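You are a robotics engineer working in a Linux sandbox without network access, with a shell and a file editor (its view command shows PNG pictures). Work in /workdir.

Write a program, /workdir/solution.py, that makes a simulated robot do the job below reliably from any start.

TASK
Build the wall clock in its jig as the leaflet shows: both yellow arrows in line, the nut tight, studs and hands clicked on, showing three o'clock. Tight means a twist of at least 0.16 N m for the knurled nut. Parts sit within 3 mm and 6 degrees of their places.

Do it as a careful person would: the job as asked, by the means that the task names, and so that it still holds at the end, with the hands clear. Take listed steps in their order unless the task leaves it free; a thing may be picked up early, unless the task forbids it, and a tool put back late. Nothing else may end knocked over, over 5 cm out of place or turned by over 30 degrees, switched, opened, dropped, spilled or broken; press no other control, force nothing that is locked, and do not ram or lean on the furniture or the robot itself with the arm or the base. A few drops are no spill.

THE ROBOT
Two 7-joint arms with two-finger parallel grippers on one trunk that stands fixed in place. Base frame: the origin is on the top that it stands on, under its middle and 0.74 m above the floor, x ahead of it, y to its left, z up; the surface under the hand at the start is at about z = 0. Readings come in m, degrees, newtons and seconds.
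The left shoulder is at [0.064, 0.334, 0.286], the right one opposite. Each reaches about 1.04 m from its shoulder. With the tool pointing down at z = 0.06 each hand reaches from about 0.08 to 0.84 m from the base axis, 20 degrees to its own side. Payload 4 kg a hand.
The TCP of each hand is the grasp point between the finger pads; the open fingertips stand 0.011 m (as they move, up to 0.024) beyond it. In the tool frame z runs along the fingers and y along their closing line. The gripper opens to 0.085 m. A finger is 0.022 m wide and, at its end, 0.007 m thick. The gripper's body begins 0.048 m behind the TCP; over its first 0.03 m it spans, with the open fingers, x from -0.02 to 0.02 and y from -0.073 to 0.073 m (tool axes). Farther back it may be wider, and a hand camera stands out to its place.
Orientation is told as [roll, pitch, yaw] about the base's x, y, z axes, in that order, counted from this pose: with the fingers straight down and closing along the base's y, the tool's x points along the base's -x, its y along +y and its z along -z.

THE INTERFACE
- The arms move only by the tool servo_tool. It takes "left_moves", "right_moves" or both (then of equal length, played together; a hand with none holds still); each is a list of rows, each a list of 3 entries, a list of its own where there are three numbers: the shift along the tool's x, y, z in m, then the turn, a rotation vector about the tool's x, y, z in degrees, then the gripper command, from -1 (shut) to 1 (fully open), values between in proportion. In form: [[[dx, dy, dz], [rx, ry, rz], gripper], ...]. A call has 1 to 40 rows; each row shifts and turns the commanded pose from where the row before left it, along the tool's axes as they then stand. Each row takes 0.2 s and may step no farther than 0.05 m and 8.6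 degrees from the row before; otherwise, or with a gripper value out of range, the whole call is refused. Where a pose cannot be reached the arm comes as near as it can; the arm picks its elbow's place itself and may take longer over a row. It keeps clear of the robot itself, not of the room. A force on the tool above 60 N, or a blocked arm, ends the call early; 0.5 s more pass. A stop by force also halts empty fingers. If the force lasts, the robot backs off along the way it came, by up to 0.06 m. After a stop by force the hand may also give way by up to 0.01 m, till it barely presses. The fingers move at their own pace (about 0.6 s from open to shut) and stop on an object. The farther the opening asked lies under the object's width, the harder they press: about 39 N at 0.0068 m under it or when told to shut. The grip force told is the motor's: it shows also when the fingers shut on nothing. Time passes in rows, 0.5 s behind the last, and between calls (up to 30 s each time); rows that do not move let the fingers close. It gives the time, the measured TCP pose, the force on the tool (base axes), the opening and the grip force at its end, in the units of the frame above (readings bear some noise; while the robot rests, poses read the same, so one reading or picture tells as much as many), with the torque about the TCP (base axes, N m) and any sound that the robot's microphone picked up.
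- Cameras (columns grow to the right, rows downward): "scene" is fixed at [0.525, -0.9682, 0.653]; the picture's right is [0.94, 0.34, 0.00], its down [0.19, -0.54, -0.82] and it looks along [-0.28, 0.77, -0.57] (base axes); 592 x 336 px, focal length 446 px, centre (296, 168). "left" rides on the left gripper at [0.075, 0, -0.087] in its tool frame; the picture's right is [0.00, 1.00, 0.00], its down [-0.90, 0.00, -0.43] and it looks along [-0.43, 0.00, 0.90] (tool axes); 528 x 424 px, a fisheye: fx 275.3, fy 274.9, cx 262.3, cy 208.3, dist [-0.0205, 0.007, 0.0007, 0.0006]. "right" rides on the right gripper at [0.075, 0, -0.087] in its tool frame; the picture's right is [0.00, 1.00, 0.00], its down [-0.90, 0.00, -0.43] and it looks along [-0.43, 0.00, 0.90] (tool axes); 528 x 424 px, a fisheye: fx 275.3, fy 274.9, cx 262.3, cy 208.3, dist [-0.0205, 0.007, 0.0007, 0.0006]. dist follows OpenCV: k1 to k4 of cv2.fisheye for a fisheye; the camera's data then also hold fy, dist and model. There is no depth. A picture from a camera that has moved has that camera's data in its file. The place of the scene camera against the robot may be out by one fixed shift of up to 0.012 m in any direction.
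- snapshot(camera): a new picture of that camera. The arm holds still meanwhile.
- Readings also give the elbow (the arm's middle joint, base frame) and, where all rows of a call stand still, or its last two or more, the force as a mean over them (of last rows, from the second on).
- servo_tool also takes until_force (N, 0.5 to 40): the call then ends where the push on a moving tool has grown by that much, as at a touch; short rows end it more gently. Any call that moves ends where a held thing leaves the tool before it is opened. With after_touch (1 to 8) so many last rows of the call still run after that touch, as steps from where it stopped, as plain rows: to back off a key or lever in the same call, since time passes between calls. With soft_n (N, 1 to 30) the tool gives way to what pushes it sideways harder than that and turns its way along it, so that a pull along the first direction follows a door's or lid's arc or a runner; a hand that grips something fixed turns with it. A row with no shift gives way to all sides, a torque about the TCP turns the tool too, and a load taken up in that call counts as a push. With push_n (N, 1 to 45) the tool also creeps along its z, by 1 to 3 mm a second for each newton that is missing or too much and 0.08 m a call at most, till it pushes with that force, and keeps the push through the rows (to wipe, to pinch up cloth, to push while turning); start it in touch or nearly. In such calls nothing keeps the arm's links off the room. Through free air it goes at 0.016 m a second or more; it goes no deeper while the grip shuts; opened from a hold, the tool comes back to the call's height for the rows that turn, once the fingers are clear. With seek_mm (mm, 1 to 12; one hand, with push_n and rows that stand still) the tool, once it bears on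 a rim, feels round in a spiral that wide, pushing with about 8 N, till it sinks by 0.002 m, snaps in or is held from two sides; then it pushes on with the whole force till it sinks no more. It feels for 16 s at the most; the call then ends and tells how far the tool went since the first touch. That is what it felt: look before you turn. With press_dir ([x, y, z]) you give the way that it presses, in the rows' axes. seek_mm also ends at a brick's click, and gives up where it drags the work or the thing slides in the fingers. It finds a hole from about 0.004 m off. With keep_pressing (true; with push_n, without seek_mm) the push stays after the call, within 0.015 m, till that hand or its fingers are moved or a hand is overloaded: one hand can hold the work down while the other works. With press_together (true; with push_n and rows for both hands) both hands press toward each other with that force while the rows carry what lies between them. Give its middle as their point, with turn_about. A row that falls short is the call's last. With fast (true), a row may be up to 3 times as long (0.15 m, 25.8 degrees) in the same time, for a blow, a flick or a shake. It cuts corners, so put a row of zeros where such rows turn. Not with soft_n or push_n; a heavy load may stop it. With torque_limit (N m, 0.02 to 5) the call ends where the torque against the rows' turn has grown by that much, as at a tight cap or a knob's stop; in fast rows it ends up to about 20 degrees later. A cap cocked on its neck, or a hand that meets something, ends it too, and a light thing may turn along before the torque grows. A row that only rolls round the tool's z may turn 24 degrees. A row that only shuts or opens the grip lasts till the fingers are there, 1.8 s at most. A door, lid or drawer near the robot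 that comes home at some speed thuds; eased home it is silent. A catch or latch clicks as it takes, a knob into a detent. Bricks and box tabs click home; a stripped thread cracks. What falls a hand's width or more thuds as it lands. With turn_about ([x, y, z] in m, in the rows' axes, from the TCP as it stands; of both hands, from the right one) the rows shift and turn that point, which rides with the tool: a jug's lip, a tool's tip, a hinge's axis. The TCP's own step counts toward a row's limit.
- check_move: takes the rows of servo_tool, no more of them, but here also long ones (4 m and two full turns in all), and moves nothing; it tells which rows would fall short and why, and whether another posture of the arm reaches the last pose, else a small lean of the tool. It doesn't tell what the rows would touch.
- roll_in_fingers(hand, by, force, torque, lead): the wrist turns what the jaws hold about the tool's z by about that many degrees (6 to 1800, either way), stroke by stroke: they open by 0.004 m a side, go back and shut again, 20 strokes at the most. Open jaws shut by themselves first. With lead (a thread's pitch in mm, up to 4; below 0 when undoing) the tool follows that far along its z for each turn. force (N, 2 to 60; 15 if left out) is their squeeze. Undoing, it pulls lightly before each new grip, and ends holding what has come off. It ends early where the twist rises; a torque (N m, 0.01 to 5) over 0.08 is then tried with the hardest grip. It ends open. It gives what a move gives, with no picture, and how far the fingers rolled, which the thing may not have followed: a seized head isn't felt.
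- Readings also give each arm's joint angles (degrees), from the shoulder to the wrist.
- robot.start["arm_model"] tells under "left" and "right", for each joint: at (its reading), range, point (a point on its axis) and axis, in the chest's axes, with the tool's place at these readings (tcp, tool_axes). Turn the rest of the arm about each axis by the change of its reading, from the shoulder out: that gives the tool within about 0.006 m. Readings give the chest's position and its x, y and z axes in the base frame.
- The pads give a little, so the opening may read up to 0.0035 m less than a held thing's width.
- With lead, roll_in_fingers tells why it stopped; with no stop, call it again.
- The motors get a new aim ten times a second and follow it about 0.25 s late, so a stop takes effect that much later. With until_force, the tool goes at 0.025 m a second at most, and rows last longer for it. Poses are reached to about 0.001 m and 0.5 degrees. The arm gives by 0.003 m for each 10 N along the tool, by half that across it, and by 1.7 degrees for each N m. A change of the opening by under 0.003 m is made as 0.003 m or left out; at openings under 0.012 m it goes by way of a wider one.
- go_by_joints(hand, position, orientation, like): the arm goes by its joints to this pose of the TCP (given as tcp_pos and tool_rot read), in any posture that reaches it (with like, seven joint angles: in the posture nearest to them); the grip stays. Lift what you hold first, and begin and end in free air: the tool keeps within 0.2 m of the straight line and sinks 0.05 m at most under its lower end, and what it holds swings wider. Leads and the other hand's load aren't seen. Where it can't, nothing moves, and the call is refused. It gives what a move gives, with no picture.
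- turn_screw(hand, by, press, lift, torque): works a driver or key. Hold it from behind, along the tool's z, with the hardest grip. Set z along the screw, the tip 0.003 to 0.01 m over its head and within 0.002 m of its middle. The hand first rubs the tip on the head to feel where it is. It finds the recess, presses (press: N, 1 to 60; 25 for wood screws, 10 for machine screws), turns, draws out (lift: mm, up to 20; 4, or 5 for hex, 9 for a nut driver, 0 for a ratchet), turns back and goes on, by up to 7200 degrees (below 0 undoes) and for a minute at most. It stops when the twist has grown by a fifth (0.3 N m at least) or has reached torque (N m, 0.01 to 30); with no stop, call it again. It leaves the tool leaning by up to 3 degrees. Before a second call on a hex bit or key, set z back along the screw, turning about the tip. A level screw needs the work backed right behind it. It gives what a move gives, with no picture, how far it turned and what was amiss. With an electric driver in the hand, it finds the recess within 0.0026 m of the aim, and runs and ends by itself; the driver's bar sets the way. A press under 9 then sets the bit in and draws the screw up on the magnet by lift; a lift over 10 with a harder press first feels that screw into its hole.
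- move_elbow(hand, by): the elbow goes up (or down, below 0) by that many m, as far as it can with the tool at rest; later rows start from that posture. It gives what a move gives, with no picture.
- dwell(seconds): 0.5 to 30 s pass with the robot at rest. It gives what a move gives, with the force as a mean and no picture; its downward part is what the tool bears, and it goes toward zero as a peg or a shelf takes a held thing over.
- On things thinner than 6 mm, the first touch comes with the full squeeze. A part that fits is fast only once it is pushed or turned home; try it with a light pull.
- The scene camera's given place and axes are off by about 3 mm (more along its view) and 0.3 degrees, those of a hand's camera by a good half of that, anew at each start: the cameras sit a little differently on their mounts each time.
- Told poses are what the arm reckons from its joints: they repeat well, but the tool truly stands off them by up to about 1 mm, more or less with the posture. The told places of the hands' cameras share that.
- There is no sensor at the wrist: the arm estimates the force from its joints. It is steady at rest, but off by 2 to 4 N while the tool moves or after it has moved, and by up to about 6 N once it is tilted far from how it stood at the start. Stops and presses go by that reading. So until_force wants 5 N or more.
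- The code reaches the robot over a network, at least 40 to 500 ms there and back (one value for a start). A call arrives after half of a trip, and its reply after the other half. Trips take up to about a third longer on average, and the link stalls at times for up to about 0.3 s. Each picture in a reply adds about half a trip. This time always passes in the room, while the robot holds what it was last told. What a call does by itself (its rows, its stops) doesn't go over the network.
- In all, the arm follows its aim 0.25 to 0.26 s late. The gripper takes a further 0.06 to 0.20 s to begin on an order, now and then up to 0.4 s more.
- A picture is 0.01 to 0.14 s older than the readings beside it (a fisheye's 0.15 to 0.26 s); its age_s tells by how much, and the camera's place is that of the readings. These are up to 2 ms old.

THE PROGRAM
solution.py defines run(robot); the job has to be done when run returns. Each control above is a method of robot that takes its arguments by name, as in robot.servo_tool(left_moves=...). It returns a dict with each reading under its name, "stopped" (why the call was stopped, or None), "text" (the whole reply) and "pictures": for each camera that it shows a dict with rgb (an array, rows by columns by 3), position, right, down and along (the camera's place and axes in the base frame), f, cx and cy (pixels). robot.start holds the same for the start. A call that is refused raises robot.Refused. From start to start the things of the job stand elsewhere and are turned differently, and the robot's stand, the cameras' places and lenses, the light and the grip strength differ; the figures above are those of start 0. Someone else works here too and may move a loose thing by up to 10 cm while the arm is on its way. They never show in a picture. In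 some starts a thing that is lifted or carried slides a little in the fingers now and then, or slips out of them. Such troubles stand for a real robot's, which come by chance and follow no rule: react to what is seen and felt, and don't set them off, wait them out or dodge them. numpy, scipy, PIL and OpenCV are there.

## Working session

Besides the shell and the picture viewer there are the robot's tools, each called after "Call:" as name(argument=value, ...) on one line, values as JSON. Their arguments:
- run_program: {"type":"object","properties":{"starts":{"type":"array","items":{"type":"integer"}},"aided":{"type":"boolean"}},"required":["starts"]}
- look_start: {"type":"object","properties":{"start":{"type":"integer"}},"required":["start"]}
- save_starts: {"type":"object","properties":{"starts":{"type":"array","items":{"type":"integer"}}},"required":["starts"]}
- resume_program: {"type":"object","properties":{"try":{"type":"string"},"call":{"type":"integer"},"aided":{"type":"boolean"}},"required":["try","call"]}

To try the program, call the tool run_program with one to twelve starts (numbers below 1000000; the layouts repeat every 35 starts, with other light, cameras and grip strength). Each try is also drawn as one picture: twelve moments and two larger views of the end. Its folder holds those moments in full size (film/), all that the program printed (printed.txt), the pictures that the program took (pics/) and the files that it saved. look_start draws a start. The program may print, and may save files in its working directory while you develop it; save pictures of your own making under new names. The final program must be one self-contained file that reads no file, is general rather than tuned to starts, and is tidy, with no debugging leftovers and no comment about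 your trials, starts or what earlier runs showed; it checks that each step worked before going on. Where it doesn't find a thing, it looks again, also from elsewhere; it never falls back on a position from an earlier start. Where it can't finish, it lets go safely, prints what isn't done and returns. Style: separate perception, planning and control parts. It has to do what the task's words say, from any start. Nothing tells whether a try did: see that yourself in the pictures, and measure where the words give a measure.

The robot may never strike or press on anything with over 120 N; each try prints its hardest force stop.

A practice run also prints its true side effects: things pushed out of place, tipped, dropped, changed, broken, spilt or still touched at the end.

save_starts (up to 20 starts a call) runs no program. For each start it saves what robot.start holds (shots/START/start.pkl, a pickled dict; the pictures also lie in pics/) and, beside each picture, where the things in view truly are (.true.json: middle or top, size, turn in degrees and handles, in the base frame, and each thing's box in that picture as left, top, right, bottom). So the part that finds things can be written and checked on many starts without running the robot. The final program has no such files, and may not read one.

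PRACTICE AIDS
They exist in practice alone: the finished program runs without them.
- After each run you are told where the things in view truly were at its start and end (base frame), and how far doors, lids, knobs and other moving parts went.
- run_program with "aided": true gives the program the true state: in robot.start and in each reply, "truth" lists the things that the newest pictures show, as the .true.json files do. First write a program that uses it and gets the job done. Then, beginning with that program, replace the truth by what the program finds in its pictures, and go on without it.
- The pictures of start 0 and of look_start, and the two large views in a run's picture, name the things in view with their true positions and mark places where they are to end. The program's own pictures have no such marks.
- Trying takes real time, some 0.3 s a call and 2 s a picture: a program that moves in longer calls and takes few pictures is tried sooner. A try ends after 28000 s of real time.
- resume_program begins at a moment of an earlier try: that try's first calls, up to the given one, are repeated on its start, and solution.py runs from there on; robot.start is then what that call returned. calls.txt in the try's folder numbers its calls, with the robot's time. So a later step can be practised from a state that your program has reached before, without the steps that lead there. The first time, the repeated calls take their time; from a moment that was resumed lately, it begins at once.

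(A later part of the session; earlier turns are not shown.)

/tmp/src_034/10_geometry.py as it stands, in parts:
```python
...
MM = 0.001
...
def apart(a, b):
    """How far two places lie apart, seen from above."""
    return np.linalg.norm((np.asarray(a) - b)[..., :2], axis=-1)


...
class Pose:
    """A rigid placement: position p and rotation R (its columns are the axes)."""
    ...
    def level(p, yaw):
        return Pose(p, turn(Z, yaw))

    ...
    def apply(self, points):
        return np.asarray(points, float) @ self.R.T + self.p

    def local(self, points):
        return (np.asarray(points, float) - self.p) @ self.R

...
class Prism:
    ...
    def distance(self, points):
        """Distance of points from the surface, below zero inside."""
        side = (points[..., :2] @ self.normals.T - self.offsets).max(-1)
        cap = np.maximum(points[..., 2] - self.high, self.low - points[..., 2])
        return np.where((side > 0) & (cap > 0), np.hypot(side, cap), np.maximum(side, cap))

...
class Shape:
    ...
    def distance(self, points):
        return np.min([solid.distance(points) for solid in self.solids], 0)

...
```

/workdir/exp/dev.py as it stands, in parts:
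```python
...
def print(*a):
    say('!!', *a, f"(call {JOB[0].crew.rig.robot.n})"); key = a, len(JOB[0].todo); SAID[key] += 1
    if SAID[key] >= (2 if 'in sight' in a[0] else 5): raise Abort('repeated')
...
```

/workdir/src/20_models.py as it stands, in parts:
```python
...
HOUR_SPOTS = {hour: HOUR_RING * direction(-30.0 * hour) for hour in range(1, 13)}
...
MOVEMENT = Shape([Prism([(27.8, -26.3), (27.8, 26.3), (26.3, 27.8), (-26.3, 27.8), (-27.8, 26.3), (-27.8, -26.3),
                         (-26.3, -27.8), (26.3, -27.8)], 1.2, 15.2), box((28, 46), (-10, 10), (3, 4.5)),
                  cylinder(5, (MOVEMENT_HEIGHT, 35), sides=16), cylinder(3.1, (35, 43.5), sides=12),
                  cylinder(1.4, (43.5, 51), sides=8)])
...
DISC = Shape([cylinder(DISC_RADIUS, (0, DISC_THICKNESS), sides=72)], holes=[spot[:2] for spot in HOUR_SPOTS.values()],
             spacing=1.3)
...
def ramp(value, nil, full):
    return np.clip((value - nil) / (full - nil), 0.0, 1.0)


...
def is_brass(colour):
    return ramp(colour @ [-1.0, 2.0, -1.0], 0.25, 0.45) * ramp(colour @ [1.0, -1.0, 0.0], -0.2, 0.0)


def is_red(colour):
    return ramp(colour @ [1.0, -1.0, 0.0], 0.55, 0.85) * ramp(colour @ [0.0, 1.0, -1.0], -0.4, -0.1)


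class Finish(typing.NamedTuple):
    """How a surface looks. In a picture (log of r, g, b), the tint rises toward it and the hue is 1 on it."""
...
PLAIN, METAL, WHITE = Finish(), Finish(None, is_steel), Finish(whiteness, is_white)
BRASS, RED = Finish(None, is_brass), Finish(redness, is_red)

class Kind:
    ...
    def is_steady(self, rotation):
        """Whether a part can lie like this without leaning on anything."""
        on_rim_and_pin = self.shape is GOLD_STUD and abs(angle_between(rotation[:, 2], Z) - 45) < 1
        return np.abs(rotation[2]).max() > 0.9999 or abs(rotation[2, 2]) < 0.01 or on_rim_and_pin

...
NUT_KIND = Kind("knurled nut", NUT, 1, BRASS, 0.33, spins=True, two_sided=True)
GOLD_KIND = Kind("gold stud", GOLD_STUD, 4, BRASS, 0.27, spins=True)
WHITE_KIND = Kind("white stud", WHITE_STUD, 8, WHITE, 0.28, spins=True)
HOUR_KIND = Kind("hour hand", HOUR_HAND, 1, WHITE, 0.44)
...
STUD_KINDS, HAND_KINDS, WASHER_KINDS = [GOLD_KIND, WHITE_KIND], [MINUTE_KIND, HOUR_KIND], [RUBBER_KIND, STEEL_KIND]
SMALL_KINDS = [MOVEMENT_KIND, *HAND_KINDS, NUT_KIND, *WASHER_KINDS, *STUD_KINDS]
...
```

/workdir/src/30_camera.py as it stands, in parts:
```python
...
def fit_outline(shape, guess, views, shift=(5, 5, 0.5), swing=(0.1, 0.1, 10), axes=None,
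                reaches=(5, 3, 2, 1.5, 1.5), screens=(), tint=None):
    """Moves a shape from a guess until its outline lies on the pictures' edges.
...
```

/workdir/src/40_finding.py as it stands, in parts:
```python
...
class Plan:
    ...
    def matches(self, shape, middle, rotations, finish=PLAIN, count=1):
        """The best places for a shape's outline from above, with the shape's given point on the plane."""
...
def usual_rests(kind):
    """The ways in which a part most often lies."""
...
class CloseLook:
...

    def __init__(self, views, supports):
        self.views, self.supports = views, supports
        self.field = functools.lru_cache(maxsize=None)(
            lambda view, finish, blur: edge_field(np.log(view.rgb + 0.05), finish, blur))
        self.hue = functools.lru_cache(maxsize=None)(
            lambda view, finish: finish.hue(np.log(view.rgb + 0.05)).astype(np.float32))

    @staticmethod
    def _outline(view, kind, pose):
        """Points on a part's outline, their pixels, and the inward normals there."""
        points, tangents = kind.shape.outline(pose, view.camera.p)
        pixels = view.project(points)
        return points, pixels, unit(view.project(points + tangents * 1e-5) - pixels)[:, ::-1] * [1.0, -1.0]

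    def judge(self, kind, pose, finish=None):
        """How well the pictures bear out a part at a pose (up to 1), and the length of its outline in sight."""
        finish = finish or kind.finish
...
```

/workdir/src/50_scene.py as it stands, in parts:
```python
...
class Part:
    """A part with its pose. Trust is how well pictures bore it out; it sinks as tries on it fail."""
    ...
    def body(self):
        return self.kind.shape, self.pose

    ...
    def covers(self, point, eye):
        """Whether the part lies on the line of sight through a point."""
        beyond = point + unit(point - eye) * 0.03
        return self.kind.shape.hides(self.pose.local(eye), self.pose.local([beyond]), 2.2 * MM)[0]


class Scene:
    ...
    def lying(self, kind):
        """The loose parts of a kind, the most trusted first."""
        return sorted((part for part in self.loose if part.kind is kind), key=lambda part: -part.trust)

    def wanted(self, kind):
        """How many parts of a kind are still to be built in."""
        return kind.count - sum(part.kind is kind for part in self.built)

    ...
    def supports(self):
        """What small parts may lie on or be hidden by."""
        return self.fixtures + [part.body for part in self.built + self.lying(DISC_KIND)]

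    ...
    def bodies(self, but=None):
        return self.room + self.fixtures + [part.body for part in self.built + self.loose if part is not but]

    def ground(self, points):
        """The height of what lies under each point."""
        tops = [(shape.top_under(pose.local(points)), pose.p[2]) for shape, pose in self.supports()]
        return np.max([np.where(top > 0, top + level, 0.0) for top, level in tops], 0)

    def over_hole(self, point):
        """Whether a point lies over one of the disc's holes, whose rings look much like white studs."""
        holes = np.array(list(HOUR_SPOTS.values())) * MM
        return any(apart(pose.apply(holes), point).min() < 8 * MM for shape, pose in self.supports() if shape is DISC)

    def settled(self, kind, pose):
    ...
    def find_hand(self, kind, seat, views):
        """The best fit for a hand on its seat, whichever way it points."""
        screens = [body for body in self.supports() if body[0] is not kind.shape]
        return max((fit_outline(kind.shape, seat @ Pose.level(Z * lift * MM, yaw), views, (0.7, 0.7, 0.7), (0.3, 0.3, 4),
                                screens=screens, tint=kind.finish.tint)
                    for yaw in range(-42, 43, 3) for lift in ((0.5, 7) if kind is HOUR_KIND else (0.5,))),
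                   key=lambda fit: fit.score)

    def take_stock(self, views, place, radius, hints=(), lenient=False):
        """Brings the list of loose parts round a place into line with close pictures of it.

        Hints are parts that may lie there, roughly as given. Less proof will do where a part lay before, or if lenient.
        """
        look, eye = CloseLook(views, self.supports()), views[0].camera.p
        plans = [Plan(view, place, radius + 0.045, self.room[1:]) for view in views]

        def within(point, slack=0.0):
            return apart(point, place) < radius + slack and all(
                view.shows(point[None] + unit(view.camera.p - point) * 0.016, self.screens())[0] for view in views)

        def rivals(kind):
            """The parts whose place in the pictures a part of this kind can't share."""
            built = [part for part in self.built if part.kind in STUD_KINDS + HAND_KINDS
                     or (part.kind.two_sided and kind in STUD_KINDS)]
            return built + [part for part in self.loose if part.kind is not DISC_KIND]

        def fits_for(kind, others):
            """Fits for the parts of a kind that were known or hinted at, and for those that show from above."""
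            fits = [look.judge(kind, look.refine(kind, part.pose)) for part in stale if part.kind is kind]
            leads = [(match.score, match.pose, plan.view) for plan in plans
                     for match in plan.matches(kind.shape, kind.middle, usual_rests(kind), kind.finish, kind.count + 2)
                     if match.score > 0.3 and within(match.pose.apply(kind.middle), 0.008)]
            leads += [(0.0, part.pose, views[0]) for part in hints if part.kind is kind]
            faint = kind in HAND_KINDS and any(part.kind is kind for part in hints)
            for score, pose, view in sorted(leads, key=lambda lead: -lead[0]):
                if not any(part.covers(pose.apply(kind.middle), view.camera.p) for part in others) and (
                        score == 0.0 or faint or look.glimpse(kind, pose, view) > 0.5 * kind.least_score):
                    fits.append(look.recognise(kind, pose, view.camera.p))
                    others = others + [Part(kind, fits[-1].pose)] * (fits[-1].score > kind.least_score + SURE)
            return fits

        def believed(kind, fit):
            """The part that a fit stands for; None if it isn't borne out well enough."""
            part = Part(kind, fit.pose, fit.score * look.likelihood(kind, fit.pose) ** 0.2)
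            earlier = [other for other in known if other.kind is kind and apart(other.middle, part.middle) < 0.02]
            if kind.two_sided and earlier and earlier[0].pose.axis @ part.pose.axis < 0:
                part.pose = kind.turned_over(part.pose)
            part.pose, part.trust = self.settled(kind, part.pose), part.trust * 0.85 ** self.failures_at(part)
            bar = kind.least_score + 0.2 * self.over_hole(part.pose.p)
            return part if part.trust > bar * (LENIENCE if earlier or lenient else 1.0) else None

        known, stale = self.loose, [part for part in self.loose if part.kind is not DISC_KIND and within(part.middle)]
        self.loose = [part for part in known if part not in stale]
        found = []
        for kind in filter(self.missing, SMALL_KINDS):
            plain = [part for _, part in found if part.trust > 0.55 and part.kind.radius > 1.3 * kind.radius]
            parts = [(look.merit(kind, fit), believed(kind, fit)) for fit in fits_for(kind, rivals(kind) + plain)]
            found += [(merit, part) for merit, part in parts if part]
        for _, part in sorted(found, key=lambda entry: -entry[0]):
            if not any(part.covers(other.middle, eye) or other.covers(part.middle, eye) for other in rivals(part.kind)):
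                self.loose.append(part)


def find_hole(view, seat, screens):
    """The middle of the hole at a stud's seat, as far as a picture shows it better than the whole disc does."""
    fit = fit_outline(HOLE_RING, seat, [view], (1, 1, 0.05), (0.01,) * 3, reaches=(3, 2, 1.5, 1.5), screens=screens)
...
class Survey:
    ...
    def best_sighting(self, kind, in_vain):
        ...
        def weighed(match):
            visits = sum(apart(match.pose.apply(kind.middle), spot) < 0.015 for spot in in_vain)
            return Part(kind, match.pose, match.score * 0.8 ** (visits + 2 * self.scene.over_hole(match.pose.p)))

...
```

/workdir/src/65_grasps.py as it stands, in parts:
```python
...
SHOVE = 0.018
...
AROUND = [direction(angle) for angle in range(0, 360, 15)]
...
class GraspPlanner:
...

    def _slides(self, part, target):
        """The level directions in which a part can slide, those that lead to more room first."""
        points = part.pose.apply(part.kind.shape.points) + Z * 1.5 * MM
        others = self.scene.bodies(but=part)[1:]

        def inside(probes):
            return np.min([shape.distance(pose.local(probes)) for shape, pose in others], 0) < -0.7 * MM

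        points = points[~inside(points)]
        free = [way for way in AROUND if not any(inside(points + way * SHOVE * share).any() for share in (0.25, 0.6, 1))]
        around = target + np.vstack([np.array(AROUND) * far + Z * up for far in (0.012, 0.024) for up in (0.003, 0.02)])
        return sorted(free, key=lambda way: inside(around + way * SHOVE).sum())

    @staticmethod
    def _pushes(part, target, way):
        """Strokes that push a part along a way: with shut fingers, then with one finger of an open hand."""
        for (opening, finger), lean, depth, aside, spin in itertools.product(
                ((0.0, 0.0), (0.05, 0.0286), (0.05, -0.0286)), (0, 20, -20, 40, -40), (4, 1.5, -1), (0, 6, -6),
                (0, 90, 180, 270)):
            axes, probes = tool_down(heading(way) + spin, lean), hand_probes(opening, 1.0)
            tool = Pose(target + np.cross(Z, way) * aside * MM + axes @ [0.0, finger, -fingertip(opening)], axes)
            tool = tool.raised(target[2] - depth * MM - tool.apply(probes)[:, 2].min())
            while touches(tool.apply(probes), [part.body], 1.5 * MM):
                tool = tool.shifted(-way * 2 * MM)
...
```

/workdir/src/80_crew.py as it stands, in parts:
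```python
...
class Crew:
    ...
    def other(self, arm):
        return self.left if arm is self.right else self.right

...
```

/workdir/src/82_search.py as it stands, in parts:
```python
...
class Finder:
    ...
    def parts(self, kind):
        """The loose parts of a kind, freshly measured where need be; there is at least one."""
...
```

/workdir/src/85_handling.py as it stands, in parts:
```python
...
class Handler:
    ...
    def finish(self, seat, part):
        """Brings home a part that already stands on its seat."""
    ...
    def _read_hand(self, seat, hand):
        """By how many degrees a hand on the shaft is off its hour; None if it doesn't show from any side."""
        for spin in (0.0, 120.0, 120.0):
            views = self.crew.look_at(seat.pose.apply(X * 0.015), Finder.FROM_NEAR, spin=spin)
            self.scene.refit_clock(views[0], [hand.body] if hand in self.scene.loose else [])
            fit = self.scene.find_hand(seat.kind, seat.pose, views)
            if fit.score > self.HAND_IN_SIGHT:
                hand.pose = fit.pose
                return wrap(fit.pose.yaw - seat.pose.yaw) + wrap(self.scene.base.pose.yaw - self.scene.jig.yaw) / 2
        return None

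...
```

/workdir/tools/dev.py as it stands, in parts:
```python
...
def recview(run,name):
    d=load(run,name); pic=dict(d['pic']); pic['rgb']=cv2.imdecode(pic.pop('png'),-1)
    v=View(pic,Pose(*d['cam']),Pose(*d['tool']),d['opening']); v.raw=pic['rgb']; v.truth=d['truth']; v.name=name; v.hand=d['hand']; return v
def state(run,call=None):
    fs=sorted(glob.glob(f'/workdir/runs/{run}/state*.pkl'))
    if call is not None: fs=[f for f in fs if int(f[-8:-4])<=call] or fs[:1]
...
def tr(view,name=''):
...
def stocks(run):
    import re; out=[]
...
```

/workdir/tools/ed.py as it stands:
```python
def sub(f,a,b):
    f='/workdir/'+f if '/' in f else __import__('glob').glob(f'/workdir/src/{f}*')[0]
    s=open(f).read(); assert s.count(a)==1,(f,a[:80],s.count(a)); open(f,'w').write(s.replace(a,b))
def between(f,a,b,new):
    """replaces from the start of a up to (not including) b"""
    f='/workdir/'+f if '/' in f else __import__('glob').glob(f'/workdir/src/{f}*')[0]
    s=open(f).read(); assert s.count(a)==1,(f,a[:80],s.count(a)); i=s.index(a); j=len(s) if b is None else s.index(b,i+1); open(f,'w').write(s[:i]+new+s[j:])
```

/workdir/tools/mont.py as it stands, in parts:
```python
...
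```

```bash
cd /workdir; cat src/80_crew* src/70_control*
```

```text
# ======================================================================================
# Control: two arms in one scene
# ======================================================================================

SWINGS = np.array([0, 45, -45, 90, -90, 135, -135, 180])


class Crew:
    """Both arms: one works while the other is parked."""

    def __init__(self, rig, scene):
        self.rig, self.scene = rig, scene
        self.left, self.right = Arm(rig, "left"), Arm(rig, "right")
        self.active = min((self.left, self.right), key=lambda arm: abs(arm.pose.p[1]))
        self.parked = set()

    def other(self, arm):
        return self.left if arm is self.right else self.right

    def arms(self):
        return [self.active, self.other(self.active)]

    def mover(self, arm, other_joints=None, but=None):
        """An arm among all obstacles, the other arm included."""
        other = self.other(arm)
        other_joints = other.joints if other_joints is None else other_joints
        probes = hand_probes(arm.opening, 0.3)
        if arm.load is not None:
            probes = np.vstack([probes, arm.load.pose.apply(arm.load.kind.shape.vertices())])
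        return Mover(arm.chain, self.scene.bodies(but) + other.chain.bodies(other_joints), probes)

    def parking(self, arm):
        """A posture high up that takes an arm out of the other's way."""
        if arm in self.parked or self.scene.jig is None:
            return arm.joints
        mover = Mover(arm.chain, self.scene.room, hand_probes(FULL_OPENING, 10))
        postures = [arm.chain.tucked(base, arm.joints[6]) for base in (0, 20, 40)]
        return next(filter(mover.fits, postures), postures[-1])

    def planner(self, arm, **options):
        """An arm as it can move once the other is parked."""
        return self.mover(arm, self.parking(self.other(arm)), **options)

    def _travel(self, arm, posture, onward=(), exact=False):
        legs = self.mover(arm).route(arm.joints, posture, onward, exact)
        if legs is None:
            raise NoWay(f"there is no free way for the {arm.hand} arm")
        self.parked.discard(arm)
        arm.follow(legs)

    def park(self, arm):
        if arm not in self.parked and self.scene.jig is not None:
            self._travel(arm, self.parking(arm), exact=True)
            self.parked.add(arm)

    def go(self, arm, posture, onward=(), alone=True):
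        """Takes an arm to a posture's pose, ready to go on through further poses."""
        if alone:
            self.park(self.other(arm))
        self.active = arm
        self._travel(arm, posture, onward)

    def toll(self, arm):
        """What it costs to change over to an arm."""
        return 0.0 if arm is self.active else 0.6

    def effort(self, arm, posture):
        return arm.chain.effort(arm.joints, posture) + self.toll(arm)

    def easiest(self, moves, arms=None, clearance=0.008, enough=5):
        """Of the first moves (lists of poses) that an arm can make: the easiest, as arm, posture and move."""
        options = []
        for arm in arms or self.arms():
            mover = self.planner(arm)
            free = (move for move in moves(arm) if mover.hand_passes(move, clearance))
            posed = ((mover.posture_for(move[0], move[1:]), move) for move in free)
            possible = ((self.effort(arm, posture), arm, posture, move) for posture, move in posed
                        if posture is not None)
            options += itertools.islice(possible, enough)
            if options and min(option[0] for option in options) < 0.9:
                break
        if not options:
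            raise Setback("no arm gets there")
        return min(options, key=lambda option: option[0])[1:]

    def look_at(self, target, distances, baseline=0.0, arms=None, spin=0.0):
        """One picture of a place, or two from points a baseline apart."""
        screens = self.scene.screens()

        def in_sight(tool):
            eye = tool.apply(MOUNT.p)
            return not any(shape.hides(pose.local(eye), pose.local([target + Z * 0.004]))[0]
                           for shape, pose in screens if shape.distance(pose.local(target + Z * 0.004)) > 0)

        def moves(arm):
            for lean, distance, swing in itertools.product((0, 20, -15, 35, -60), distances, SWINGS):
                tool = viewpoint(target, distance, tool_down(arm.pose.yaw + spin + swing, lean))
                stops = [tool.shifted(side * tool.R[:, 1] * baseline / 2) for side in ((-1, 1) if baseline else (0,))]
                if all(stop.p[0] > REARMOST and in_sight(stop) for stop in stops):
                    yield sorted(stops, key=lambda stop: np.linalg.norm(stop.p - arm.pose.p))

        arm, posture, stops = self.easiest(moves, arms, clearance=0.012)
        self.go(arm, posture, stops[1:])
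        views = [self.look(arm)]
        for stop in stops[1:]:
            arm.glide(stop)
            views.append(self.look(arm))
        return views

    def look(self, arm):
        """A picture from where an arm stands, in which both arms count as screens."""
        view = arm.look()
        view.screens += [link for each in self.arms() for link in each.chain.bodies(each.joints, 50)[:2]]
        return view

    def calibrate(self, arm):
        """Finds where the camera truly sits on the hand by turning it over the jig."""
        over = Pose(self.scene.jig.p + Z * 0.135, tool_down(heading(self.scene.jig.p - arm.chain.shoulder)))
        mover = self.planner(arm)
        spins = np.array([110.0, 0.0, -110.0]) * (1 if arm.joints[6] > 0 else -1)
        for posture in arm.chain.postures(over):
            postures = [np.r_[posture[:6], spin] for spin in spins]
            if all(map(mover.fits, postures)):
                break
        else:
            raise Setback(f"the {arm.hand} hand doesn't fit over the jig")
        self.park(self.other(arm))
        self.active = arm
        self._travel(arm, postures[0], exact=True)
        views = [arm.look()]
        for posture in postures[1:]:
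            arm.swing(posture)
            views.append(arm.look())
        fits = [fit_mount(views, arm.mount, JIG, self.scene.jig.shifted(direction(angle) * 4 * MM)) for angle in (0, 120, 240)]
        mount, jig = max(fits, key=lambda fit: fit[1].score)
        if jig.score < 0.45:
            raise Setback(f"the jig doesn't show clearly to the {arm.hand} camera")
        arm.mount = mount
        return jig.pose


# ======================================================================================
# Control
# ======================================================================================

class Setback(Exception):
    """A step didn't work out and may be tried again; weight is how many tries that counts for."""

    weight = 1


class NotFound(Setback):
    """A part wasn't seen in a search of the whole bench."""

    weight = 6


class NoWay(Setback):
    """No free route was found; nothing has moved."""


class Refusal(Setback):
    """The robot refused a call; nothing has moved."""


class Rig:
    """The link to the robot, with its newest readings."""

    def __init__(self, robot):
        self.robot, self.readings = robot, dict(robot.start)

    def call(self, control, **arguments):
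        try:
            reply = getattr(self.robot, control)(**arguments)
        except self.robot.Refused as refusal:
            raise Refusal(f"{control} was refused: {refusal}") from None
        self.readings.update(reply)
        return reply


class Arm:
    """One arm with its gripper and camera. Its aim is the commanded pose, to which rows are added."""

    MAX_ROWS = 40
    TOUCH = 6.0

    def __init__(self, rig, hand):
        self.rig, self.hand = rig, hand
        self.chain = Chain(rig.readings, hand)
        self.grip = FULL_OPENING
        self.load = None
        picture = View(rig.readings["pictures"][hand])
        self.mount = self.pose.inverse() @ picture.camera
        self.aim = self.pose

    def _reading(self, name):
        return np.array(self.rig.readings[f"{self.hand}_{name}"], float)

    @property
    def pose(self):
        angles = Rotation.from_euler("xyz", self._reading("tool_rot"), degrees=True)
        return Pose(self._reading("tcp_pos"), angles.as_matrix() @ DOWN)

    @property
    def joints(self):
        return self._reading("joint angles")

    @property
    def opening(self):
        return float(self._reading("width"))

    @property
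    def is_laden(self):
        return self._reading("gripper_force") > 1.0 and self.opening > 1 * MM

    def holds(self, grip, anyhow=False):
        """Whether the fingers press on something as wide as they should in a grip, or, if anyhow, on some other side."""
        least, most = (4 * MM, grip.width + 2.2 * MM) if anyhow else grip.readings
        return self.is_laden and least < self.opening < most

    def look(self):
        """A picture, taken once the arm has come to rest."""
        self.rig.call("dwell", seconds=0.5)
        picture = self.rig.call("snapshot", camera=self.hand)["pictures"][self.hand]
        return View(picture, self.pose @ self.mount, self.pose, self.opening)

    def still(self, count=1):
        return [[[0.0] * 3, [0.0] * 3, float(np.clip(2 * self.grip / FULL_OPENING - 1, -1, 1))]] * count

    def rows(self, start, goal, count):
        """Rows for a straight move in so many equal steps."""
        swing = turn_vector(start.R.T @ goal.R) / count
        return [[(start.toward(goal, i / count).R.T @ (goal.p - start.p) / count).tolist(), swing.tolist(),
                 self.still()[0][2]] for i in range(count)]

    def note_aim(self, aim=None):
        """Notes the commanded pose after a move, drawn toward the measured one; that stands in if it's unknown."""
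        known = aim is not None and aim.gap(self.pose)[0] < 2.5 * MM and aim.gap(self.pose)[1] < 1.5
        self.aim = aim.toward(self.pose, 0.25) if known else self.pose

    def play(self, rows, **options):
        """Sends rows; tells why the arm was stopped, if it was."""
        for first in range(0, len(rows), self.MAX_ROWS):
            moves = {f"{self.hand}_moves": rows[first:first + self.MAX_ROWS]}
            stopped = self.rig.call("servo_tool", **moves, **options)["stopped"]
            if stopped:
                return stopped
        return None

    def move(self, goals, step, **options):
        """Moves straight through poses; tells why the arm was stopped, if it was."""
        rows, start, here = [], self.aim, self.aim
        for goal in goals:
            distance, angle = here.gap(goal)
            if distance > 0.05 * MM or angle > 0.05:
                rows += self.still(1 if rows else 0) + self.rows(here, goal, int(max(distance / step, angle / 8.0)) + 1)
                start, here = here, goal
        stopped = self.play(rows, **options)
        way = here.p - start.p
        self.note_aim(start.toward(here, (self.pose.p - start.p) @ way / (way @ way + 1e-12)) if stopped else here)
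        if options and not stopped:
            self.aim = here
        return stopped

    def glide(self, *goals, step=0.035):
        """Moves straight through free air."""
        stopped = self.move(goals, step)
        if stopped:
            raise Setback(f"the {self.hand} arm didn't get through: {stopped}")
        if self.pose.gap(goals[-1])[0] > 5 * MM:
            self.chain.shun((self.chain.follow(self.joints, goals[-1:]) or [self.joints])[-1], self.joints)
            raise Setback(f"the {self.hand} arm fell short")

    def feel(self, goal, force=TOUCH, step=0.003):
        """Moves slowly toward a goal; tells whether the tool met something on the way."""
        return self.move([goal], step, until_force=force) is not None

    def seek(self, force, radius):
        """Pushes down and feels round for a hole."""
        self.play(self.still(2), push_n=force, seek_mm=radius, press_dir=(self.pose.R.T @ -Z).tolist())
        self.note_aim()

    def roll(self, angle, torque, lead):
        """Turns what is between the fingers; tells whether the twist rose to the torque."""
        reply = self.rig.call("roll_in_fingers", hand=self.hand, by=angle, force=15, torque=torque, lead=lead)
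        self.grip = self.opening
        self.note_aim()
        return "twist" in (reply["stopped"] or "")

    def swing(self, joints, halvings=2):
        """Goes to a posture by the joints, in shorter legs if the robot refuses a long one."""
        goal = self.chain.forward(joints)[0]
        angles = Rotation.from_matrix(goal.R @ DOWN).as_euler("xyz", degrees=True)
        try:
            stopped = self.rig.call("go_by_joints", hand=self.hand, position=goal.p.tolist(),
                                    orientation=angles.tolist(), like=joints.tolist())["stopped"]
        except Refusal:
            if not halvings:
                self.chain.shun(joints, self.joints)
                raise
            self.swing((self.joints + joints) / 2, halvings - 1)
            return self.swing(joints, halvings - 1)
        self.note_aim(goal)
        if stopped:
            raise Setback(f"the {self.hand} arm didn't get through: {stopped}")

    def follow(self, legs):
        """Goes along a route of poses and postures."""
        for straight, group in itertools.groupby(legs, lambda leg: isinstance(leg, Pose)):
            if not straight:
                for joints in group:
                    self.swing(joints)
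                continue
            goals = list(group)
            if any(self.pose.gap(goal)[0] > 2.5 * MM or self.pose.gap(goal)[1] > 1.5 for goal in goals):
                self.glide(*goals)

    def set_grip(self, opening):
        self.grip = opening
        self.play(self.still())
```

```bash
cd /workdir; cat > /tmp/e1.py <<'E'
exec(open('/workdir/tools/ed.py').read())
sub('85',"                hand.pose = fit.pose\n","                hand.pose = Pose.level(hand.pose.p, fit.pose.yaw)\n")
sub('50',"""        screens = [body for body in self.supports() if body[0] is not kind.shape]
        return max((fit_outline(kind.shape, seat @ Pose.level(Z * lift * MM, yaw), views, (0.7, 0.7, 0.7), (0.3, 0.3, 4),
                                screens=screens, tint=kind.finish.tint)
                    for yaw in range(-42, 43, 3) for lift in ((0.5, 7) if kind is HOUR_KIND else (0.5,))),
                   key=lambda fit: fit.score)
""","""        screens = [body for body in self.supports() if body[0] is not kind.shape]
        lifts = (0.5, 7) if kind is HOUR_KIND and self.wanted(kind) else (0.5,)
        return max((fit_outline(kind.shape, seat @ Pose.level(Z * lift * MM, yaw), views, (0.7, 0.7, 0.7), (0.3, 0.3, 4),
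                                screens=screens, tint=kind.finish.tint)
                    for yaw in range(-42, 43, 3) for lift in lifts), key=lambda fit: fit.score)
""")
sub('20',"""def is_red(colour):""","""def is_gold(colour):
    \"\"\"Like brass, or in deep shade at least yellower than its surroundings.\"\"\"
    yellow = (colour @ [1.0, 0.0, -1.0]).astype(np.float32)
    shaded = ramp(yellow - cv2.blur(yellow, (41, 41)), 0.3, 0.6) * ramp(colour @ [-1.0, 2.0, -1.0], 0.0, 0.2)
    return np.maximum(is_brass(colour), shaded)


def is_red(colour):""")
sub('20',"BRASS, RED = Finish(None, is_brass), Finish(redness, is_red)","BRASS, GOLD, RED = Finish(None, is_brass), Finish(None, is_gold), Finish(redness, is_red)")
sub('20',"GOLD_STUD, 4, BRASS, 0.27","GOLD_STUD, 4, GOLD, 0.27")
sub('20',"""        return np.abs(rotation[2]).max() > 0.9999 or abs(rotation[2, 2]) < 0.01 or on_rim_and_pin""",
"""        on_side = abs(rotation[2, 2]) < (0.01 if self.spins or self.shape is MOVEMENT else 0.15)
        return np.abs(rotation[2]).max() > 0.9999 or on_side or on_rim_and_pin""")
sub('50',"""    def over_hole(self, point):
        \"\"\"Whether a point lies over one of the disc's holes, whose rings look much like white studs.\"\"\"
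        holes = np.array(list(HOUR_SPOTS.values())) * MM
        return any(apart(pose.apply(holes), point).min() < 8 * MM for shape, pose in self.supports() if shape is DISC)
""","""    def may_be_hole(self, kind, point):
        \"\"\"Whether a sighting may be one of the disc's holes, whose rings look much like the smaller pale parts.\"\"\"
        holes = np.array(list(HOUR_SPOTS.values())) * MM
        return kind is not GOLD_KIND and any(apart(pose.apply(holes), point).min() < 8 * MM
                                             for shape, pose in self.supports() if shape is DISC)
""")
sub('50',"0.2 * self.over_hole(part.pose.p)","0.2 * self.may_be_hole(kind, part.pose.p)")
sub('50',"2 * self.scene.over_hole(match.pose.p)","2 * self.scene.may_be_hole(kind, match.pose.p)")
E
python3 /tmp/e1.py; grep -h '^> load' runs/047_*/log.txt | python3 -c "
import sys,re,collections,numpy as np
d=collections.defaultdict(list)
for l in sys.stdin:
    m=re.match(r'> load \S+ (.*?) score ([\d.]+)',l); d[m[1]].append(float(m[2]))
for k,v in d.items(): print(k,len(v),np.round(np.percentile(v,[0,5,10,25,50,75]),2))
"; grep -n '^> load' runs/047_start207/log.txt | head -20; cat src/30_camera*
```

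```text
movement 12 [0.51 0.52 0.52 0.55 0.55 0.58]
rubber washer 12 [0.55 0.6  0.65 0.66 0.68 0.7 ]
steel washer 12 [0.43 0.48 0.52 0.54 0.55 0.56]
knurled nut 12 [0.36 0.4  0.44 0.48 0.5  0.54]
gold stud 47 [0.18 0.35 0.39 0.42 0.46 0.51]
white stud 72 [0.17 0.19 0.21 0.25 0.3  0.35]
hour hand 9 [0.1  0.13 0.16 0.56 0.6  0.62]
minute hand 6 [0.07 0.07 0.08 0.21 0.6  0.64]
271:> load v0239 movement score 0.56 shift [-0.1 -0.1  0. ] turn [ 0.2  0.4 -0.3]
294:> load v0256 rubber washer score 0.71 shift [-1.  -0.1  0.1] turn [ 4.3  2.2 -0. ]
414:> load v0351 steel washer score 0.55 shift [-0.1  0.1  0. ] turn [-0.8  1.1 -0.1]
435:> load v0367 knurled nut score 0.64 shift [-0.2  0.   0.1] turn [-0.   2.  -0.3]
501:> load v0412 gold stud score 0.44 shift [-0.1  0.1  0.1] turn [-0.  -0.5  0.2]
522:> load v0427 gold stud score 0.47 shift [-1.   0.  -0.1] turn [ 0.1  1.  -0.6]
543:> load v0442 gold stud score 0.61 shift [-0.5 -0.  -0.1] turn [-0.1  2.8  1. ]
565:> load v0458 gold stud score 0.18 shift [-1.6  0.1 -0.1] turn [ 0.  -1.9  0. ]


# ======================================================================================
# Perception: cameras and outline fitting
# ======================================================================================

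class View:
    """One picture with the camera that took it (camera axes: right, down, along)."""

    def __init__(self, picture, camera=None, tool=None, opening=None):
        axes = np.array([picture["right"], picture["down"], picture["along"]], float)
        self.camera = camera or Pose(picture["position"], orthonormal(axes.T))
        self.tool, self.opening = tool, opening
        self.focal = np.array([picture["f"], picture.get("fy", picture["f"])], float)
        self.centre = np.array([picture["cx"], picture["cy"]], float) - 0.5
        self.fisheye = np.array(picture["dist"], float) if picture.get("model") == "fisheye" else None
        self.rgb = cv2.GaussianBlur(np.asarray(picture["rgb"], np.float32) / 255.0, (0, 0), 0.6)
        self.size = np.array(self.rgb.shape[1::-1])
        self.screens = [] if tool is None else [(hand_outline(opening), tool)]

    def _stretch(self, angle):
        return 1.0 + np.polyval(np.r_[self.fisheye[::-1], 0.0], angle * angle)

    def project(self, points):
        q = self.camera.local(points)
        if self.fisheye is None:
            return q[..., :2] / np.maximum(q[..., 2:], 1e-6) * self.focal + self.centre
        off_axis = np.hypot(q[..., 0], q[..., 1]) + 1e-12
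        angle = np.arctan2(off_axis, q[..., 2])
        return q[..., :2] * (angle * self._stretch(angle) / off_axis)[..., None] * self.focal + self.centre

    def ray(self, pixels):
        m = (np.asarray(pixels, float) - self.centre) / self.focal
        if self.fisheye is None:
            return unit(np.concatenate([m, np.ones_like(m[..., :1])], -1)) @ self.camera.R.T
        angle = bent = np.hypot(m[..., 0], m[..., 1]) + 1e-12
        for _ in range(4):
            angle = bent / self._stretch(angle)
        q = np.concatenate([m * (np.sin(angle) / bent)[..., None], np.cos(angle)[..., None]], -1)
        return q @ self.camera.R.T

    def at_height(self, pixels, height):
        ray = self.ray(pixels)
        return self.camera.p + ray * ((height - self.camera.p[2]) / np.minimum(ray[..., 2], -1e-3))[..., None]

    def pixel_size(self, point):
        """Metres that one pixel covers at a point."""
        return float(np.linalg.norm(point - self.camera.p) / self.focal[0])

    def frames(self, pixels, border=4):
        inside = ((pixels > border) & (pixels < self.size - 1 - border)).all(-1)
        if self.fisheye is not None:
            inside &= np.linalg.norm((pixels - self.centre) / self.focal, axis=-1) < FISHEYE_FIELD
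        return inside

    def shows(self, points, screens=()):
        """Which points lie in the picture and behind neither the own hand nor a screen."""
        seen = self.frames(self.project(points))
        for shape, pose in [*self.screens, *screens]:
            seen &= ~shape.hides(pose.local(self.camera.p), pose.local(points))
        return seen

    def sample(self, pixels, image=None):
        spots = np.asarray(pixels, np.float32)
        image = self.rgb if image is None else image
        flat = spots.reshape(-1, 2)
        grid = np.resize(flat, ((len(flat) + 999) // 1000, 1000, 2))
        values = cv2.remap(image, grid, None, cv2.INTER_LINEAR, borderMode=cv2.BORDER_REPLICATE)
        return values.reshape(-1, *image.shape[2:])[:len(flat)].reshape(spots.shape[:-1] + image.shape[2:])


class Edges:
    """A shape's outline at a pose, matched against the colour steps of one picture."""

    def __init__(self, view, shape, pose, reach, screens=(), tint=None):
        points, tangents = shape.outline(pose, view.camera.p)
        seen = view.shows(points, screens) if len(points) else np.zeros(0, bool)
        self.view, self.points, tangents = view, points[seen], tangents[seen]
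        if not seen.any():
            self.offsets = self.strength = np.zeros(0)
            self.gradient = np.zeros((0, 3))
            return
        self.pixels = view.project(self.points)
        motion = np.stack([view.project(self.points + axis * 1e-5) - self.pixels for axis in (X, Y, Z)], -1) / 1e-5
        along = unit(np.einsum("ijk,ik->ij", motion, tangents))
        self.normals = along[:, ::-1] * [-1.0, 1.0]
        self.gradient = np.einsum("ijk,ij->ik", motion, self.normals)
        self._search(along, reach, tint)

    def _search(self, along, reach, tint):
        steps = np.arange(-reach - 1.5, reach + 1.51, 0.5)
        spots = self.pixels[:, None] + steps[:, None] * self.normals[:, None]
        profile = sum(self.view.sample(spots + side * along[:, None]) for side in (-0.7, 0.7)) / 2
        mean = profile.mean(1, keepdims=True)
        step = (profile[:, :-4] - profile[:, 4:]) / (np.linalg.norm(mean, axis=-1, keepdims=True) + 0.12)
        shade = (step * unit(mean)).sum(-1)
        hue = np.linalg.norm(step - shade[..., None] * unit(mean), axis=-1)
        strength = np.hypot(shade, 3.0 * hue)
        if tint is not None:
            tinge = tint(np.log(profile + 0.05))
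            strength *= np.clip((tinge[:, :-4] - tinge[:, 4:]) / (0.15 * strength + 1e-6), 0.0, 1.0)
        before, here, after = strength[:, :-2], strength[:, 1:-1], strength[:, 2:]
        places = steps[3:-3]
        level = np.linalg.norm(profile[:, 1:-5] + profile[:, 5:-1], axis=-1) / 2 + 0.12
        merit = here / level * np.exp(-(places / reach) ** 2) * ((here >= before) & (here > after))
        pick = np.arange(len(merit)), merit.argmax(1)
        bend = np.minimum(before[pick] - 2 * here[pick] + after[pick], -1e-9)
        self.offsets = places[pick[1]] + 0.25 * np.clip((before[pick] - after[pick]) / bend, -1, 1)
        self.strength = here[pick] * (merit[pick] > 0)

    def weights(self, tolerance):
        return np.minimum(self.strength / CLEAR_EDGE, 1.0) ** 2 / (1.0 + (self.offsets / tolerance) ** 2) ** 2

    def rows(self, centre):
        """How the offsets change with a shift of the shape and a turn about the centre."""
        return np.c_[self.gradient, np.cross(self.points - centre, self.gradient)]

    def agreement(self):
        """For each point, how well a clear edge lies on it (0 to 1)."""
        return np.minimum(self.strength / CLEAR_EDGE, 1.0) * np.exp(-0.5 * (self.offsets / 0.7) ** 2)


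class Fit:
    """A fitted pose, the share of its outline that the pictures bear out, and the length seen (mm)."""

    def __init__(self, pose, score, length=0.0):
        self.pose, self.score, self.length = pose, score, length


def fit_outline(shape, guess, views, shift=(5, 5, 0.5), swing=(0.1, 0.1, 10), axes=None,
                reaches=(5, 3, 2, 1.5, 1.5), screens=(), tint=None):
    """Moves a shape from a guess until its outline lies on the pictures' edges.

    shift (mm) and swing (degrees) tell how far the guess may be off along and about the axes.
    """
    axes = np.eye(3) if axes is None else axes
    prior = np.zeros((6, 6))
    prior[:3, :3] = axes @ np.diag((np.array(shift, float) * MM) ** -2) @ axes.T
    prior[3:, 3:] = axes @ np.diag(np.radians(swing) ** -2) @ axes.T
    pose = guess
    for reach in reaches:
        drift = np.r_[pose.p - guess.p, np.radians(turn_vector(pose.R @ guess.R.T))]
        normal, pull = prior.copy(), -prior @ drift
        for view in views:
            edges = Edges(view, shape, pose, reach, screens, tint)
            rows, weights = edges.rows(pose.p), edges.weights(0.6 * reach)
            normal += rows.T @ (rows * weights[:, None])
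            pull += rows.T @ (weights * edges.offsets)
        pose = pose.nudged(np.linalg.solve(normal, pull))
    agreement = np.concatenate([Edges(view, shape, pose, 1.5, screens, tint).agreement() for view in views])
    return Fit(pose, float(agreement.mean()) if len(agreement) else 0.0, len(agreement) * shape.spacing)


def fit_mount(views, mount, shape, pose):
    """The camera's true place on the hand and a fixture's fit, from pictures of it at several turns of the wrist."""
    spread = np.r_[[2 * MM] * 3, np.radians([0.2] * 3), 0.02, 0.02, 0.01 * MM, 1e-5, 1e-5, 0.1]
    drift = np.zeros(12)

    def sightings(reach):
        for view in views:
            view.camera = view.tool @ mount
            yield view, Edges(view, shape, pose, reach)

    for reach in np.repeat([16, 12, 9, 6, 4, 3, 2, 1.5], 2):
        normal = np.diag(spread ** -2)
        pull = -normal @ drift
        for view, edges in sightings(reach):
            rows = np.c_[-edges.rows(view.camera.p) @ np.kron(np.eye(2), view.tool.R), edges.rows(pose.p)]
            weights = edges.weights(0.6 * reach) * 0.3
            normal += rows.T @ (rows * weights[:, None])
            pull += rows.T @ (weights * edges.offsets)
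        move = np.linalg.solve(normal, pull)
        drift += move
        mount, pose = mount.nudged(move[:6]), pose.nudged(move[6:])
    return mount, Fit(pose, float(np.concatenate([edges.agreement() for _, edges in sightings(1.5)]).mean()))
```

```bash
cd /workdir; cat > /tmp/e2.py <<'E'
exec(open('/workdir/tools/ed.py').read())
sub('50',"""        for _, part in sorted(found, key=lambda entry: -entry[0]):
            if not any(part.covers(other.middle, eye) or other.covers(part.middle, eye) for other in rivals(part.kind)):
                self.loose.append(part)
""","""        for _, part in sorted(found, key=lambda entry: -entry[0]):
            admit(part)
        for part in stale:
            if part.measured and len(self.lying(part.kind)) < self.wanted(part.kind):
                part.trust *= 0.9
                admit(part)
""")
sub('50',"""        known, stale = self.loose,""","""        def admit(part):
            if not any(part.covers(other.middle, eye) or other.covers(part.middle, eye) for other in rivals(part.kind)):
                self.loose.append(part)

        known, stale = self.loose,""")
sub('50',"""            leads = [(match.score, match.pose, plan.view) for plan in plans
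                     for match in plan.matches(kind.shape, kind.middle, usual_rests(kind), kind.finish, kind.count + 2)
                     if match.score > 0.3 and within(match.pose.apply(kind.middle), 0.008)]
            leads += [(0.0, part.pose, views[0]) for part in hints if part.kind is kind]
            faint = kind in HAND_KINDS and any(part.kind is kind for part in hints)
""","""            hinted = [(0.0, part.pose, views[0]) for part in hints if part.kind is kind]
            shaded = kind is GOLD_KIND and (lenient or hinted)
            faint = shaded or (kind in HAND_KINDS and hinted)
            leads = hinted + [
                (match.score, match.pose, plan.view) for plan in plans
                for match in plan.matches(kind.shape, kind.middle, usual_rests(kind), kind.finish, kind.count + 2)
                if match.score > (0.18 if shaded else 0.3) and within(match.pose.apply(kind.middle), 0.008)]
""")
E
python3 /tmp/e2.py
cat > /tmp/t1.py <<'E'
exec(open('/workdir/tools/dev.py').read())
import re
half=int(sys.argv[1]); jobs=[]
for n in (218,209,207,241,227,216):
    r=f'047_start{n}'
    for names,pl in stocks(r):
        if np.hypot(*pl[:2])<0.1 and int(names[0][1:])<520: jobs.append((r,names,pl))
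SMALL_KINDS[:]=[GOLD_KIND]
t0=time.time()
for r,names,pl in jobs[half::2]:
    if time.time()-t0>80: print('cut',r); break
    sc=state(r,int(names[0][1:])); vs=[recview(r,n) for n in names]; place=sc.jig.apply(pl)
    sc.loose=[p for p in sc.loose if p.kind is not GOLD_KIND]
    sc.take_stock(vs,place,0.05,(),True)
    T=[np.array(x.get('middle',x.get('centre',[9,9,9]))) for x in tr(vs[0],'gold')+tr(vs[1],'gold')]
    near=[t for t in T if apart(t,place)<0.055]
    got=[(np.round(sc.jig.local(p.middle)*1000),round(p.pose.tilt),round(p.trust,2),'ok' if any(np.linalg.norm(t-p.middle)<0.007 for t in T) else 'FALSE') for p in sc.lying(GOLD_KIND)]
    if near or got: print(r[-3:],names[0],np.round(pl*1000),'true',[np.round(sc.jig.local(t)*1000) for t in near[:1]],got)
print(len(jobs),time.time()-t0)
E
python3 - <<'E'
exec(open('/workdir/tools/dev.py').read())
print(tr(recview('047_start218','v0191'),'gold'))
E
export OMP_NUM_THREADS=1; (python3 /tmp/t1.py 0 > /tmp/o0 2>&1 & python3 /tmp/t1.py 1 > /tmp/o1 2>&1; wait); cat /tmp/o0 /tmp/o1 | sed 's/array//g' | sort
```

```text
[{'name': 'gold hour stud', 'centre': [0.518, -0.369, 0.008], 'size': [0.018, 0.018, 0.016], 'yaw': 24.0, 'tilt': 0, 'foot_top_z': [0.0, 0.016]}, {'name': 'gold hour stud', 'centre': [0.298, -0.365, 0.008], 'size': [0.018, 0.018, 0.016], 'yaw': -95.0, 'tilt': 0, 'foot_top_z': [0.0, 0.016]}, {'name': 'gold hour stud', 'centre': [0.434, -0.035, 0.008], 'size': [0.018, 0.018, 0.016], 'yaw': -155.0, 'tilt': 0, 'foot_top_z': [0.0, 0.016]}]
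207 v0498 [ 2. 73. 78.] true [([ 0., 74., 74.])] [(([ 4., 72., 73.]), 45, np.float64(0.37), 'ok')]
207 v0519 [96. 21. 72.] true [([75., -2., 67.])] []
209 v0101 [-16.  67.  12.] true [([-14.,  71.,  14.])] [(([-13.,  71.,  13.]), 0, np.float64(0.44), 'ok')]
209 v0155 [20. 62. 12.] true [([-14.,  71.,  14.])] [(([-13.,  71.,  13.]), 0, np.float64(0.52), 'ok')]
209 v0161 [-35.  62.  12.] true [([-14.,  71.,  14.])] [(([-13.,  72.,  13.]), 0, np.float64(0.46), 'ok')]
209 v0259 [20. 62. 12.] true [([-14.,  71.,  14.])] [(([-13.,  71.,  13.]), 0, np.float64(0.6), 'ok')]
209 v0265 [-35.  62.  12.] true [([-14.,  71.,  14.])] [(([-13.,  71.,  13.]), 0, np.float64(0.48), 'ok')]
218 v0070 [-66. -20.  12.] true [] [(([-65., -21.,  13.]), 0, np.float64(0.63), 'FALSE')]
218 v0191 [-65. -21.  13.] true [] [(([-63., -35.,  14.]), 90, np.float64(0.23), 'FALSE')]
218 v0206 [-62. -36.  12.] true [] [(([-63., -34.,  14.]), 90, np.float64(0.22), 'FALSE')]
218 v0279 [-35. -62.  12.] true [] [(([-63., -37.,  13.]), 34, np.float64(0.23), 'FALSE')]
218 v0432 [-35. -62.  12.] true [] [(([-63., -35.,  14.]), 90, np.float64(0.35), 'FALSE')]
241 v0070 [ 23. -76.  12.] true [] [(([ 21., -75.,  13.]), 0, np.float64(0.53), 'FALSE')]
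241 v0115 [-65.  11.  12.] true [([-65.,  11.,  14.])] [(([-64.,  10.,  13.]), 0, np.float64(0.46), 'ok')]
241 v0204 [-64.  10.  13.] true [([-63.,  20.,  13.])] [(([-67.,  23.,  12.]), 45, np.float64(0.29), 'ok')]
241 v0215 [-63.  24.   6.] true [([-64.,  35.,  13.])] [(([-64.,  35.,  16.]), 152, np.float64(0.25), 'ok')]
241 v0226 [-64.  35.  16.] true [([-63.,  51.,  13.])] [(([-63.,  51.,  12.]), 45, np.float64(0.34), 'ok')]
241 v0237 [-63.  50.  12.] true [([-111.,   41.,    9.])] [(([-111.,   41.,    9.]), 90, np.float64(0.39), 'ok')]
91 33.71684384346008
91 38.26848340034485
```

```bash
cd /workdir; cat > /tmp/e3.py <<'E'
exec(open('/workdir/tools/ed.py').read())
sub('50',"""        for part in stale:
            if part.measured and len(self.lying(part.kind)) < self.wanted(part.kind):
                part.trust *= 0.9
                admit(part)
""","""        for part in (Part(part.kind, part.pose, 0.9 * part.trust) for part in stale if part.measured):
            fellows = self.lying(part.kind)
            if part.trust > part.kind.least_score and len(fellows) < self.wanted(part.kind) and all(
                    apart(part.middle, other.middle) > 0.03 for other in fellows):
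                admit(part)
""")
sub('50',"""        Hints are parts that may lie there, roughly as given. Less proof will do where a part lay before, or if lenient.
""","""        Hints are parts that may lie there, roughly as given. Less proof will do where a part lay before, or if lenient.
        A part that was well seen before and hasn't been touched since is only trusted less if it doesn't show now.
""")
between('65',"    def _slides(self, part, target):","    @staticmethod\n    def _pushes",'''    def _slides(self, part, target):
        """The level directions in which a part can slide without falling into a slot, those to more room first."""
        points = part.pose.apply(part.kind.shape.points) + Z * 1.5 * MM
        others, level = self.scene.bodies(but=part)[1:], self.scene.ground(target[None])[0]
        rings = np.vstack([np.array(AROUND) * far for far in (0.012, 0.024)])

        def inside(probes, bodies=others):
            return np.min([shape.distance(pose.local(probes)) for shape, pose in bodies], 0) < -0.7 * MM

        def landing(way, share=1.0):
            spot = (target + way * SHOVE * share) * [1.0, 1.0, 0.0]
            return spot + Z * min(level, self.scene.ground((spot + Z * target[2])[None])[0])

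        def in_slot(spot):
            walls = inside(spot + rings + Z * 4 * MM, self.scene.fixtures).reshape(2, 2, -1).any(0)
            return level - spot[2] > 3 * MM and walls.all(0).any()

        points, shares = points[~inside(points)], (0.25, 0.6, 1.0)
        free = [way for way in AROUND if not any(inside(points + way * SHOVE * share).any() or in_slot(landing(way, share))
                                                 for share in shares)]
        return sorted(free, key=lambda way: sum(inside(landing(way) + rings + Z * up).sum() for up in (0.009, 0.026)))

''')
E
python3 /tmp/e3.py; grep -n '^> shove\|^> stroke\|^!!' runs/047_start230/log.txt | cut -c1-170 | head -30; grep -c '^> shove ' runs/047_*/log.txt
```

```text
441:!! Setback: the fingers missed the gold stud. (call 355)
1103:> shove hour hand@[ -45.6 -156.9   13.3] tilt 48 yaw -87.8 tr 0.68
1104:> stroke right from [ -51.2 -134.9   38.5] way [ 18. -11.   0.] open 0.0 press 0.0 cpu 0.4
1110:> shoved True cpu 0.5
1194:> shove minute hand@[  -0.6 -155.7   12.4] tilt 38 yaw -83.0 tr 0.68
1195:> stroke left from [ -10.8 -134.2   35.3] way [ 15. -15.   0.] open 0.0 press 0.0 cpu 0.3
1201:> shoved True cpu 0.4
1210:> shove minute hand@[  10.5 -162.9   12.1] tilt 34 yaw -85.5 tr 0.57
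1211:> stroke left from [   8.4 -185.7   40.2] way [ 0. 21. -0.] open 0.0 press 0.0 cpu 0.3
1217:> shoved True cpu 0.5
1226:> shove minute hand@[  11.3 -162.4    8.1] tilt 0 yaw -90.4 tr 0.47
1227:> stroke right from [  11.2 -242.4   32. ] way [ 0. 21. -0.] open 0.0 press 0.0 cpu 0.2
1235:> shoved True cpu 0.4
1244:> shove minute hand@[  12.4 -159.1    9. ] tilt 8 yaw -91.8 tr 0.46
1245:> stroke right from [  12.  -181.5   35.2] way [ 0. 21. -0.] open 0.0 press 0.0 cpu 0.2
1251:> shoved True cpu 0.3
1260:> shove minute hand@[  12.5 -160.1    5. ] tilt 0 yaw -91.9 tr 0.38
1261:> stroke right from [  14.6 -178.1   34. ] way [ 0. 21. -0.] open 0.0 press 0.0 cpu 0.6
1267:> shoved True cpu 0.8
1276:> shove minute hand@[  14.2 -159.     3. ] tilt 14 yaw -91.9 tr 0.44
1277:> stroke right from [  15.4 -177.    34.4] way [ 0. 21. -0.] open 0.0 press 0.0 cpu 0.9
1283:> shoved True cpu 1.1
1292:> shove minute hand@[  12.8 -158.3    9.4] tilt 17 yaw -90.3 tr 0.37
1293:> stroke right from [  19.8 -180.7   38.1] way [ 0. 21. -0.] open 0.0 press 0.0 cpu 0.4
1299:> shoved True cpu 0.4
1308:> shove minute hand@[  13.1 -159.1    8.6] tilt 167 yaw -90.6 tr 0.34
1309:> stroke none cpu 7.2
1310:> shoved False cpu 7.2
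1311:!! Setback: no hand gets at the minute hand. (call 1012)
1572:!! Setback: no minute hand is in sight. (call 1246)
runs/047_start207/log.txt:0
runs/047_start208/log.txt:0
runs/047_start209/log.txt:0
runs/047_start216/log.txt:10
runs/047_start218/log.txt:2
runs/047_start222/log.txt:0
runs/047_start227/log.txt:0
runs/047_start230/log.txt:9
runs/047_start233/log.txt:0
runs/047_start235/log.txt:0
runs/047_start236/log.txt:1
runs/047_start241/log.txt:4
```

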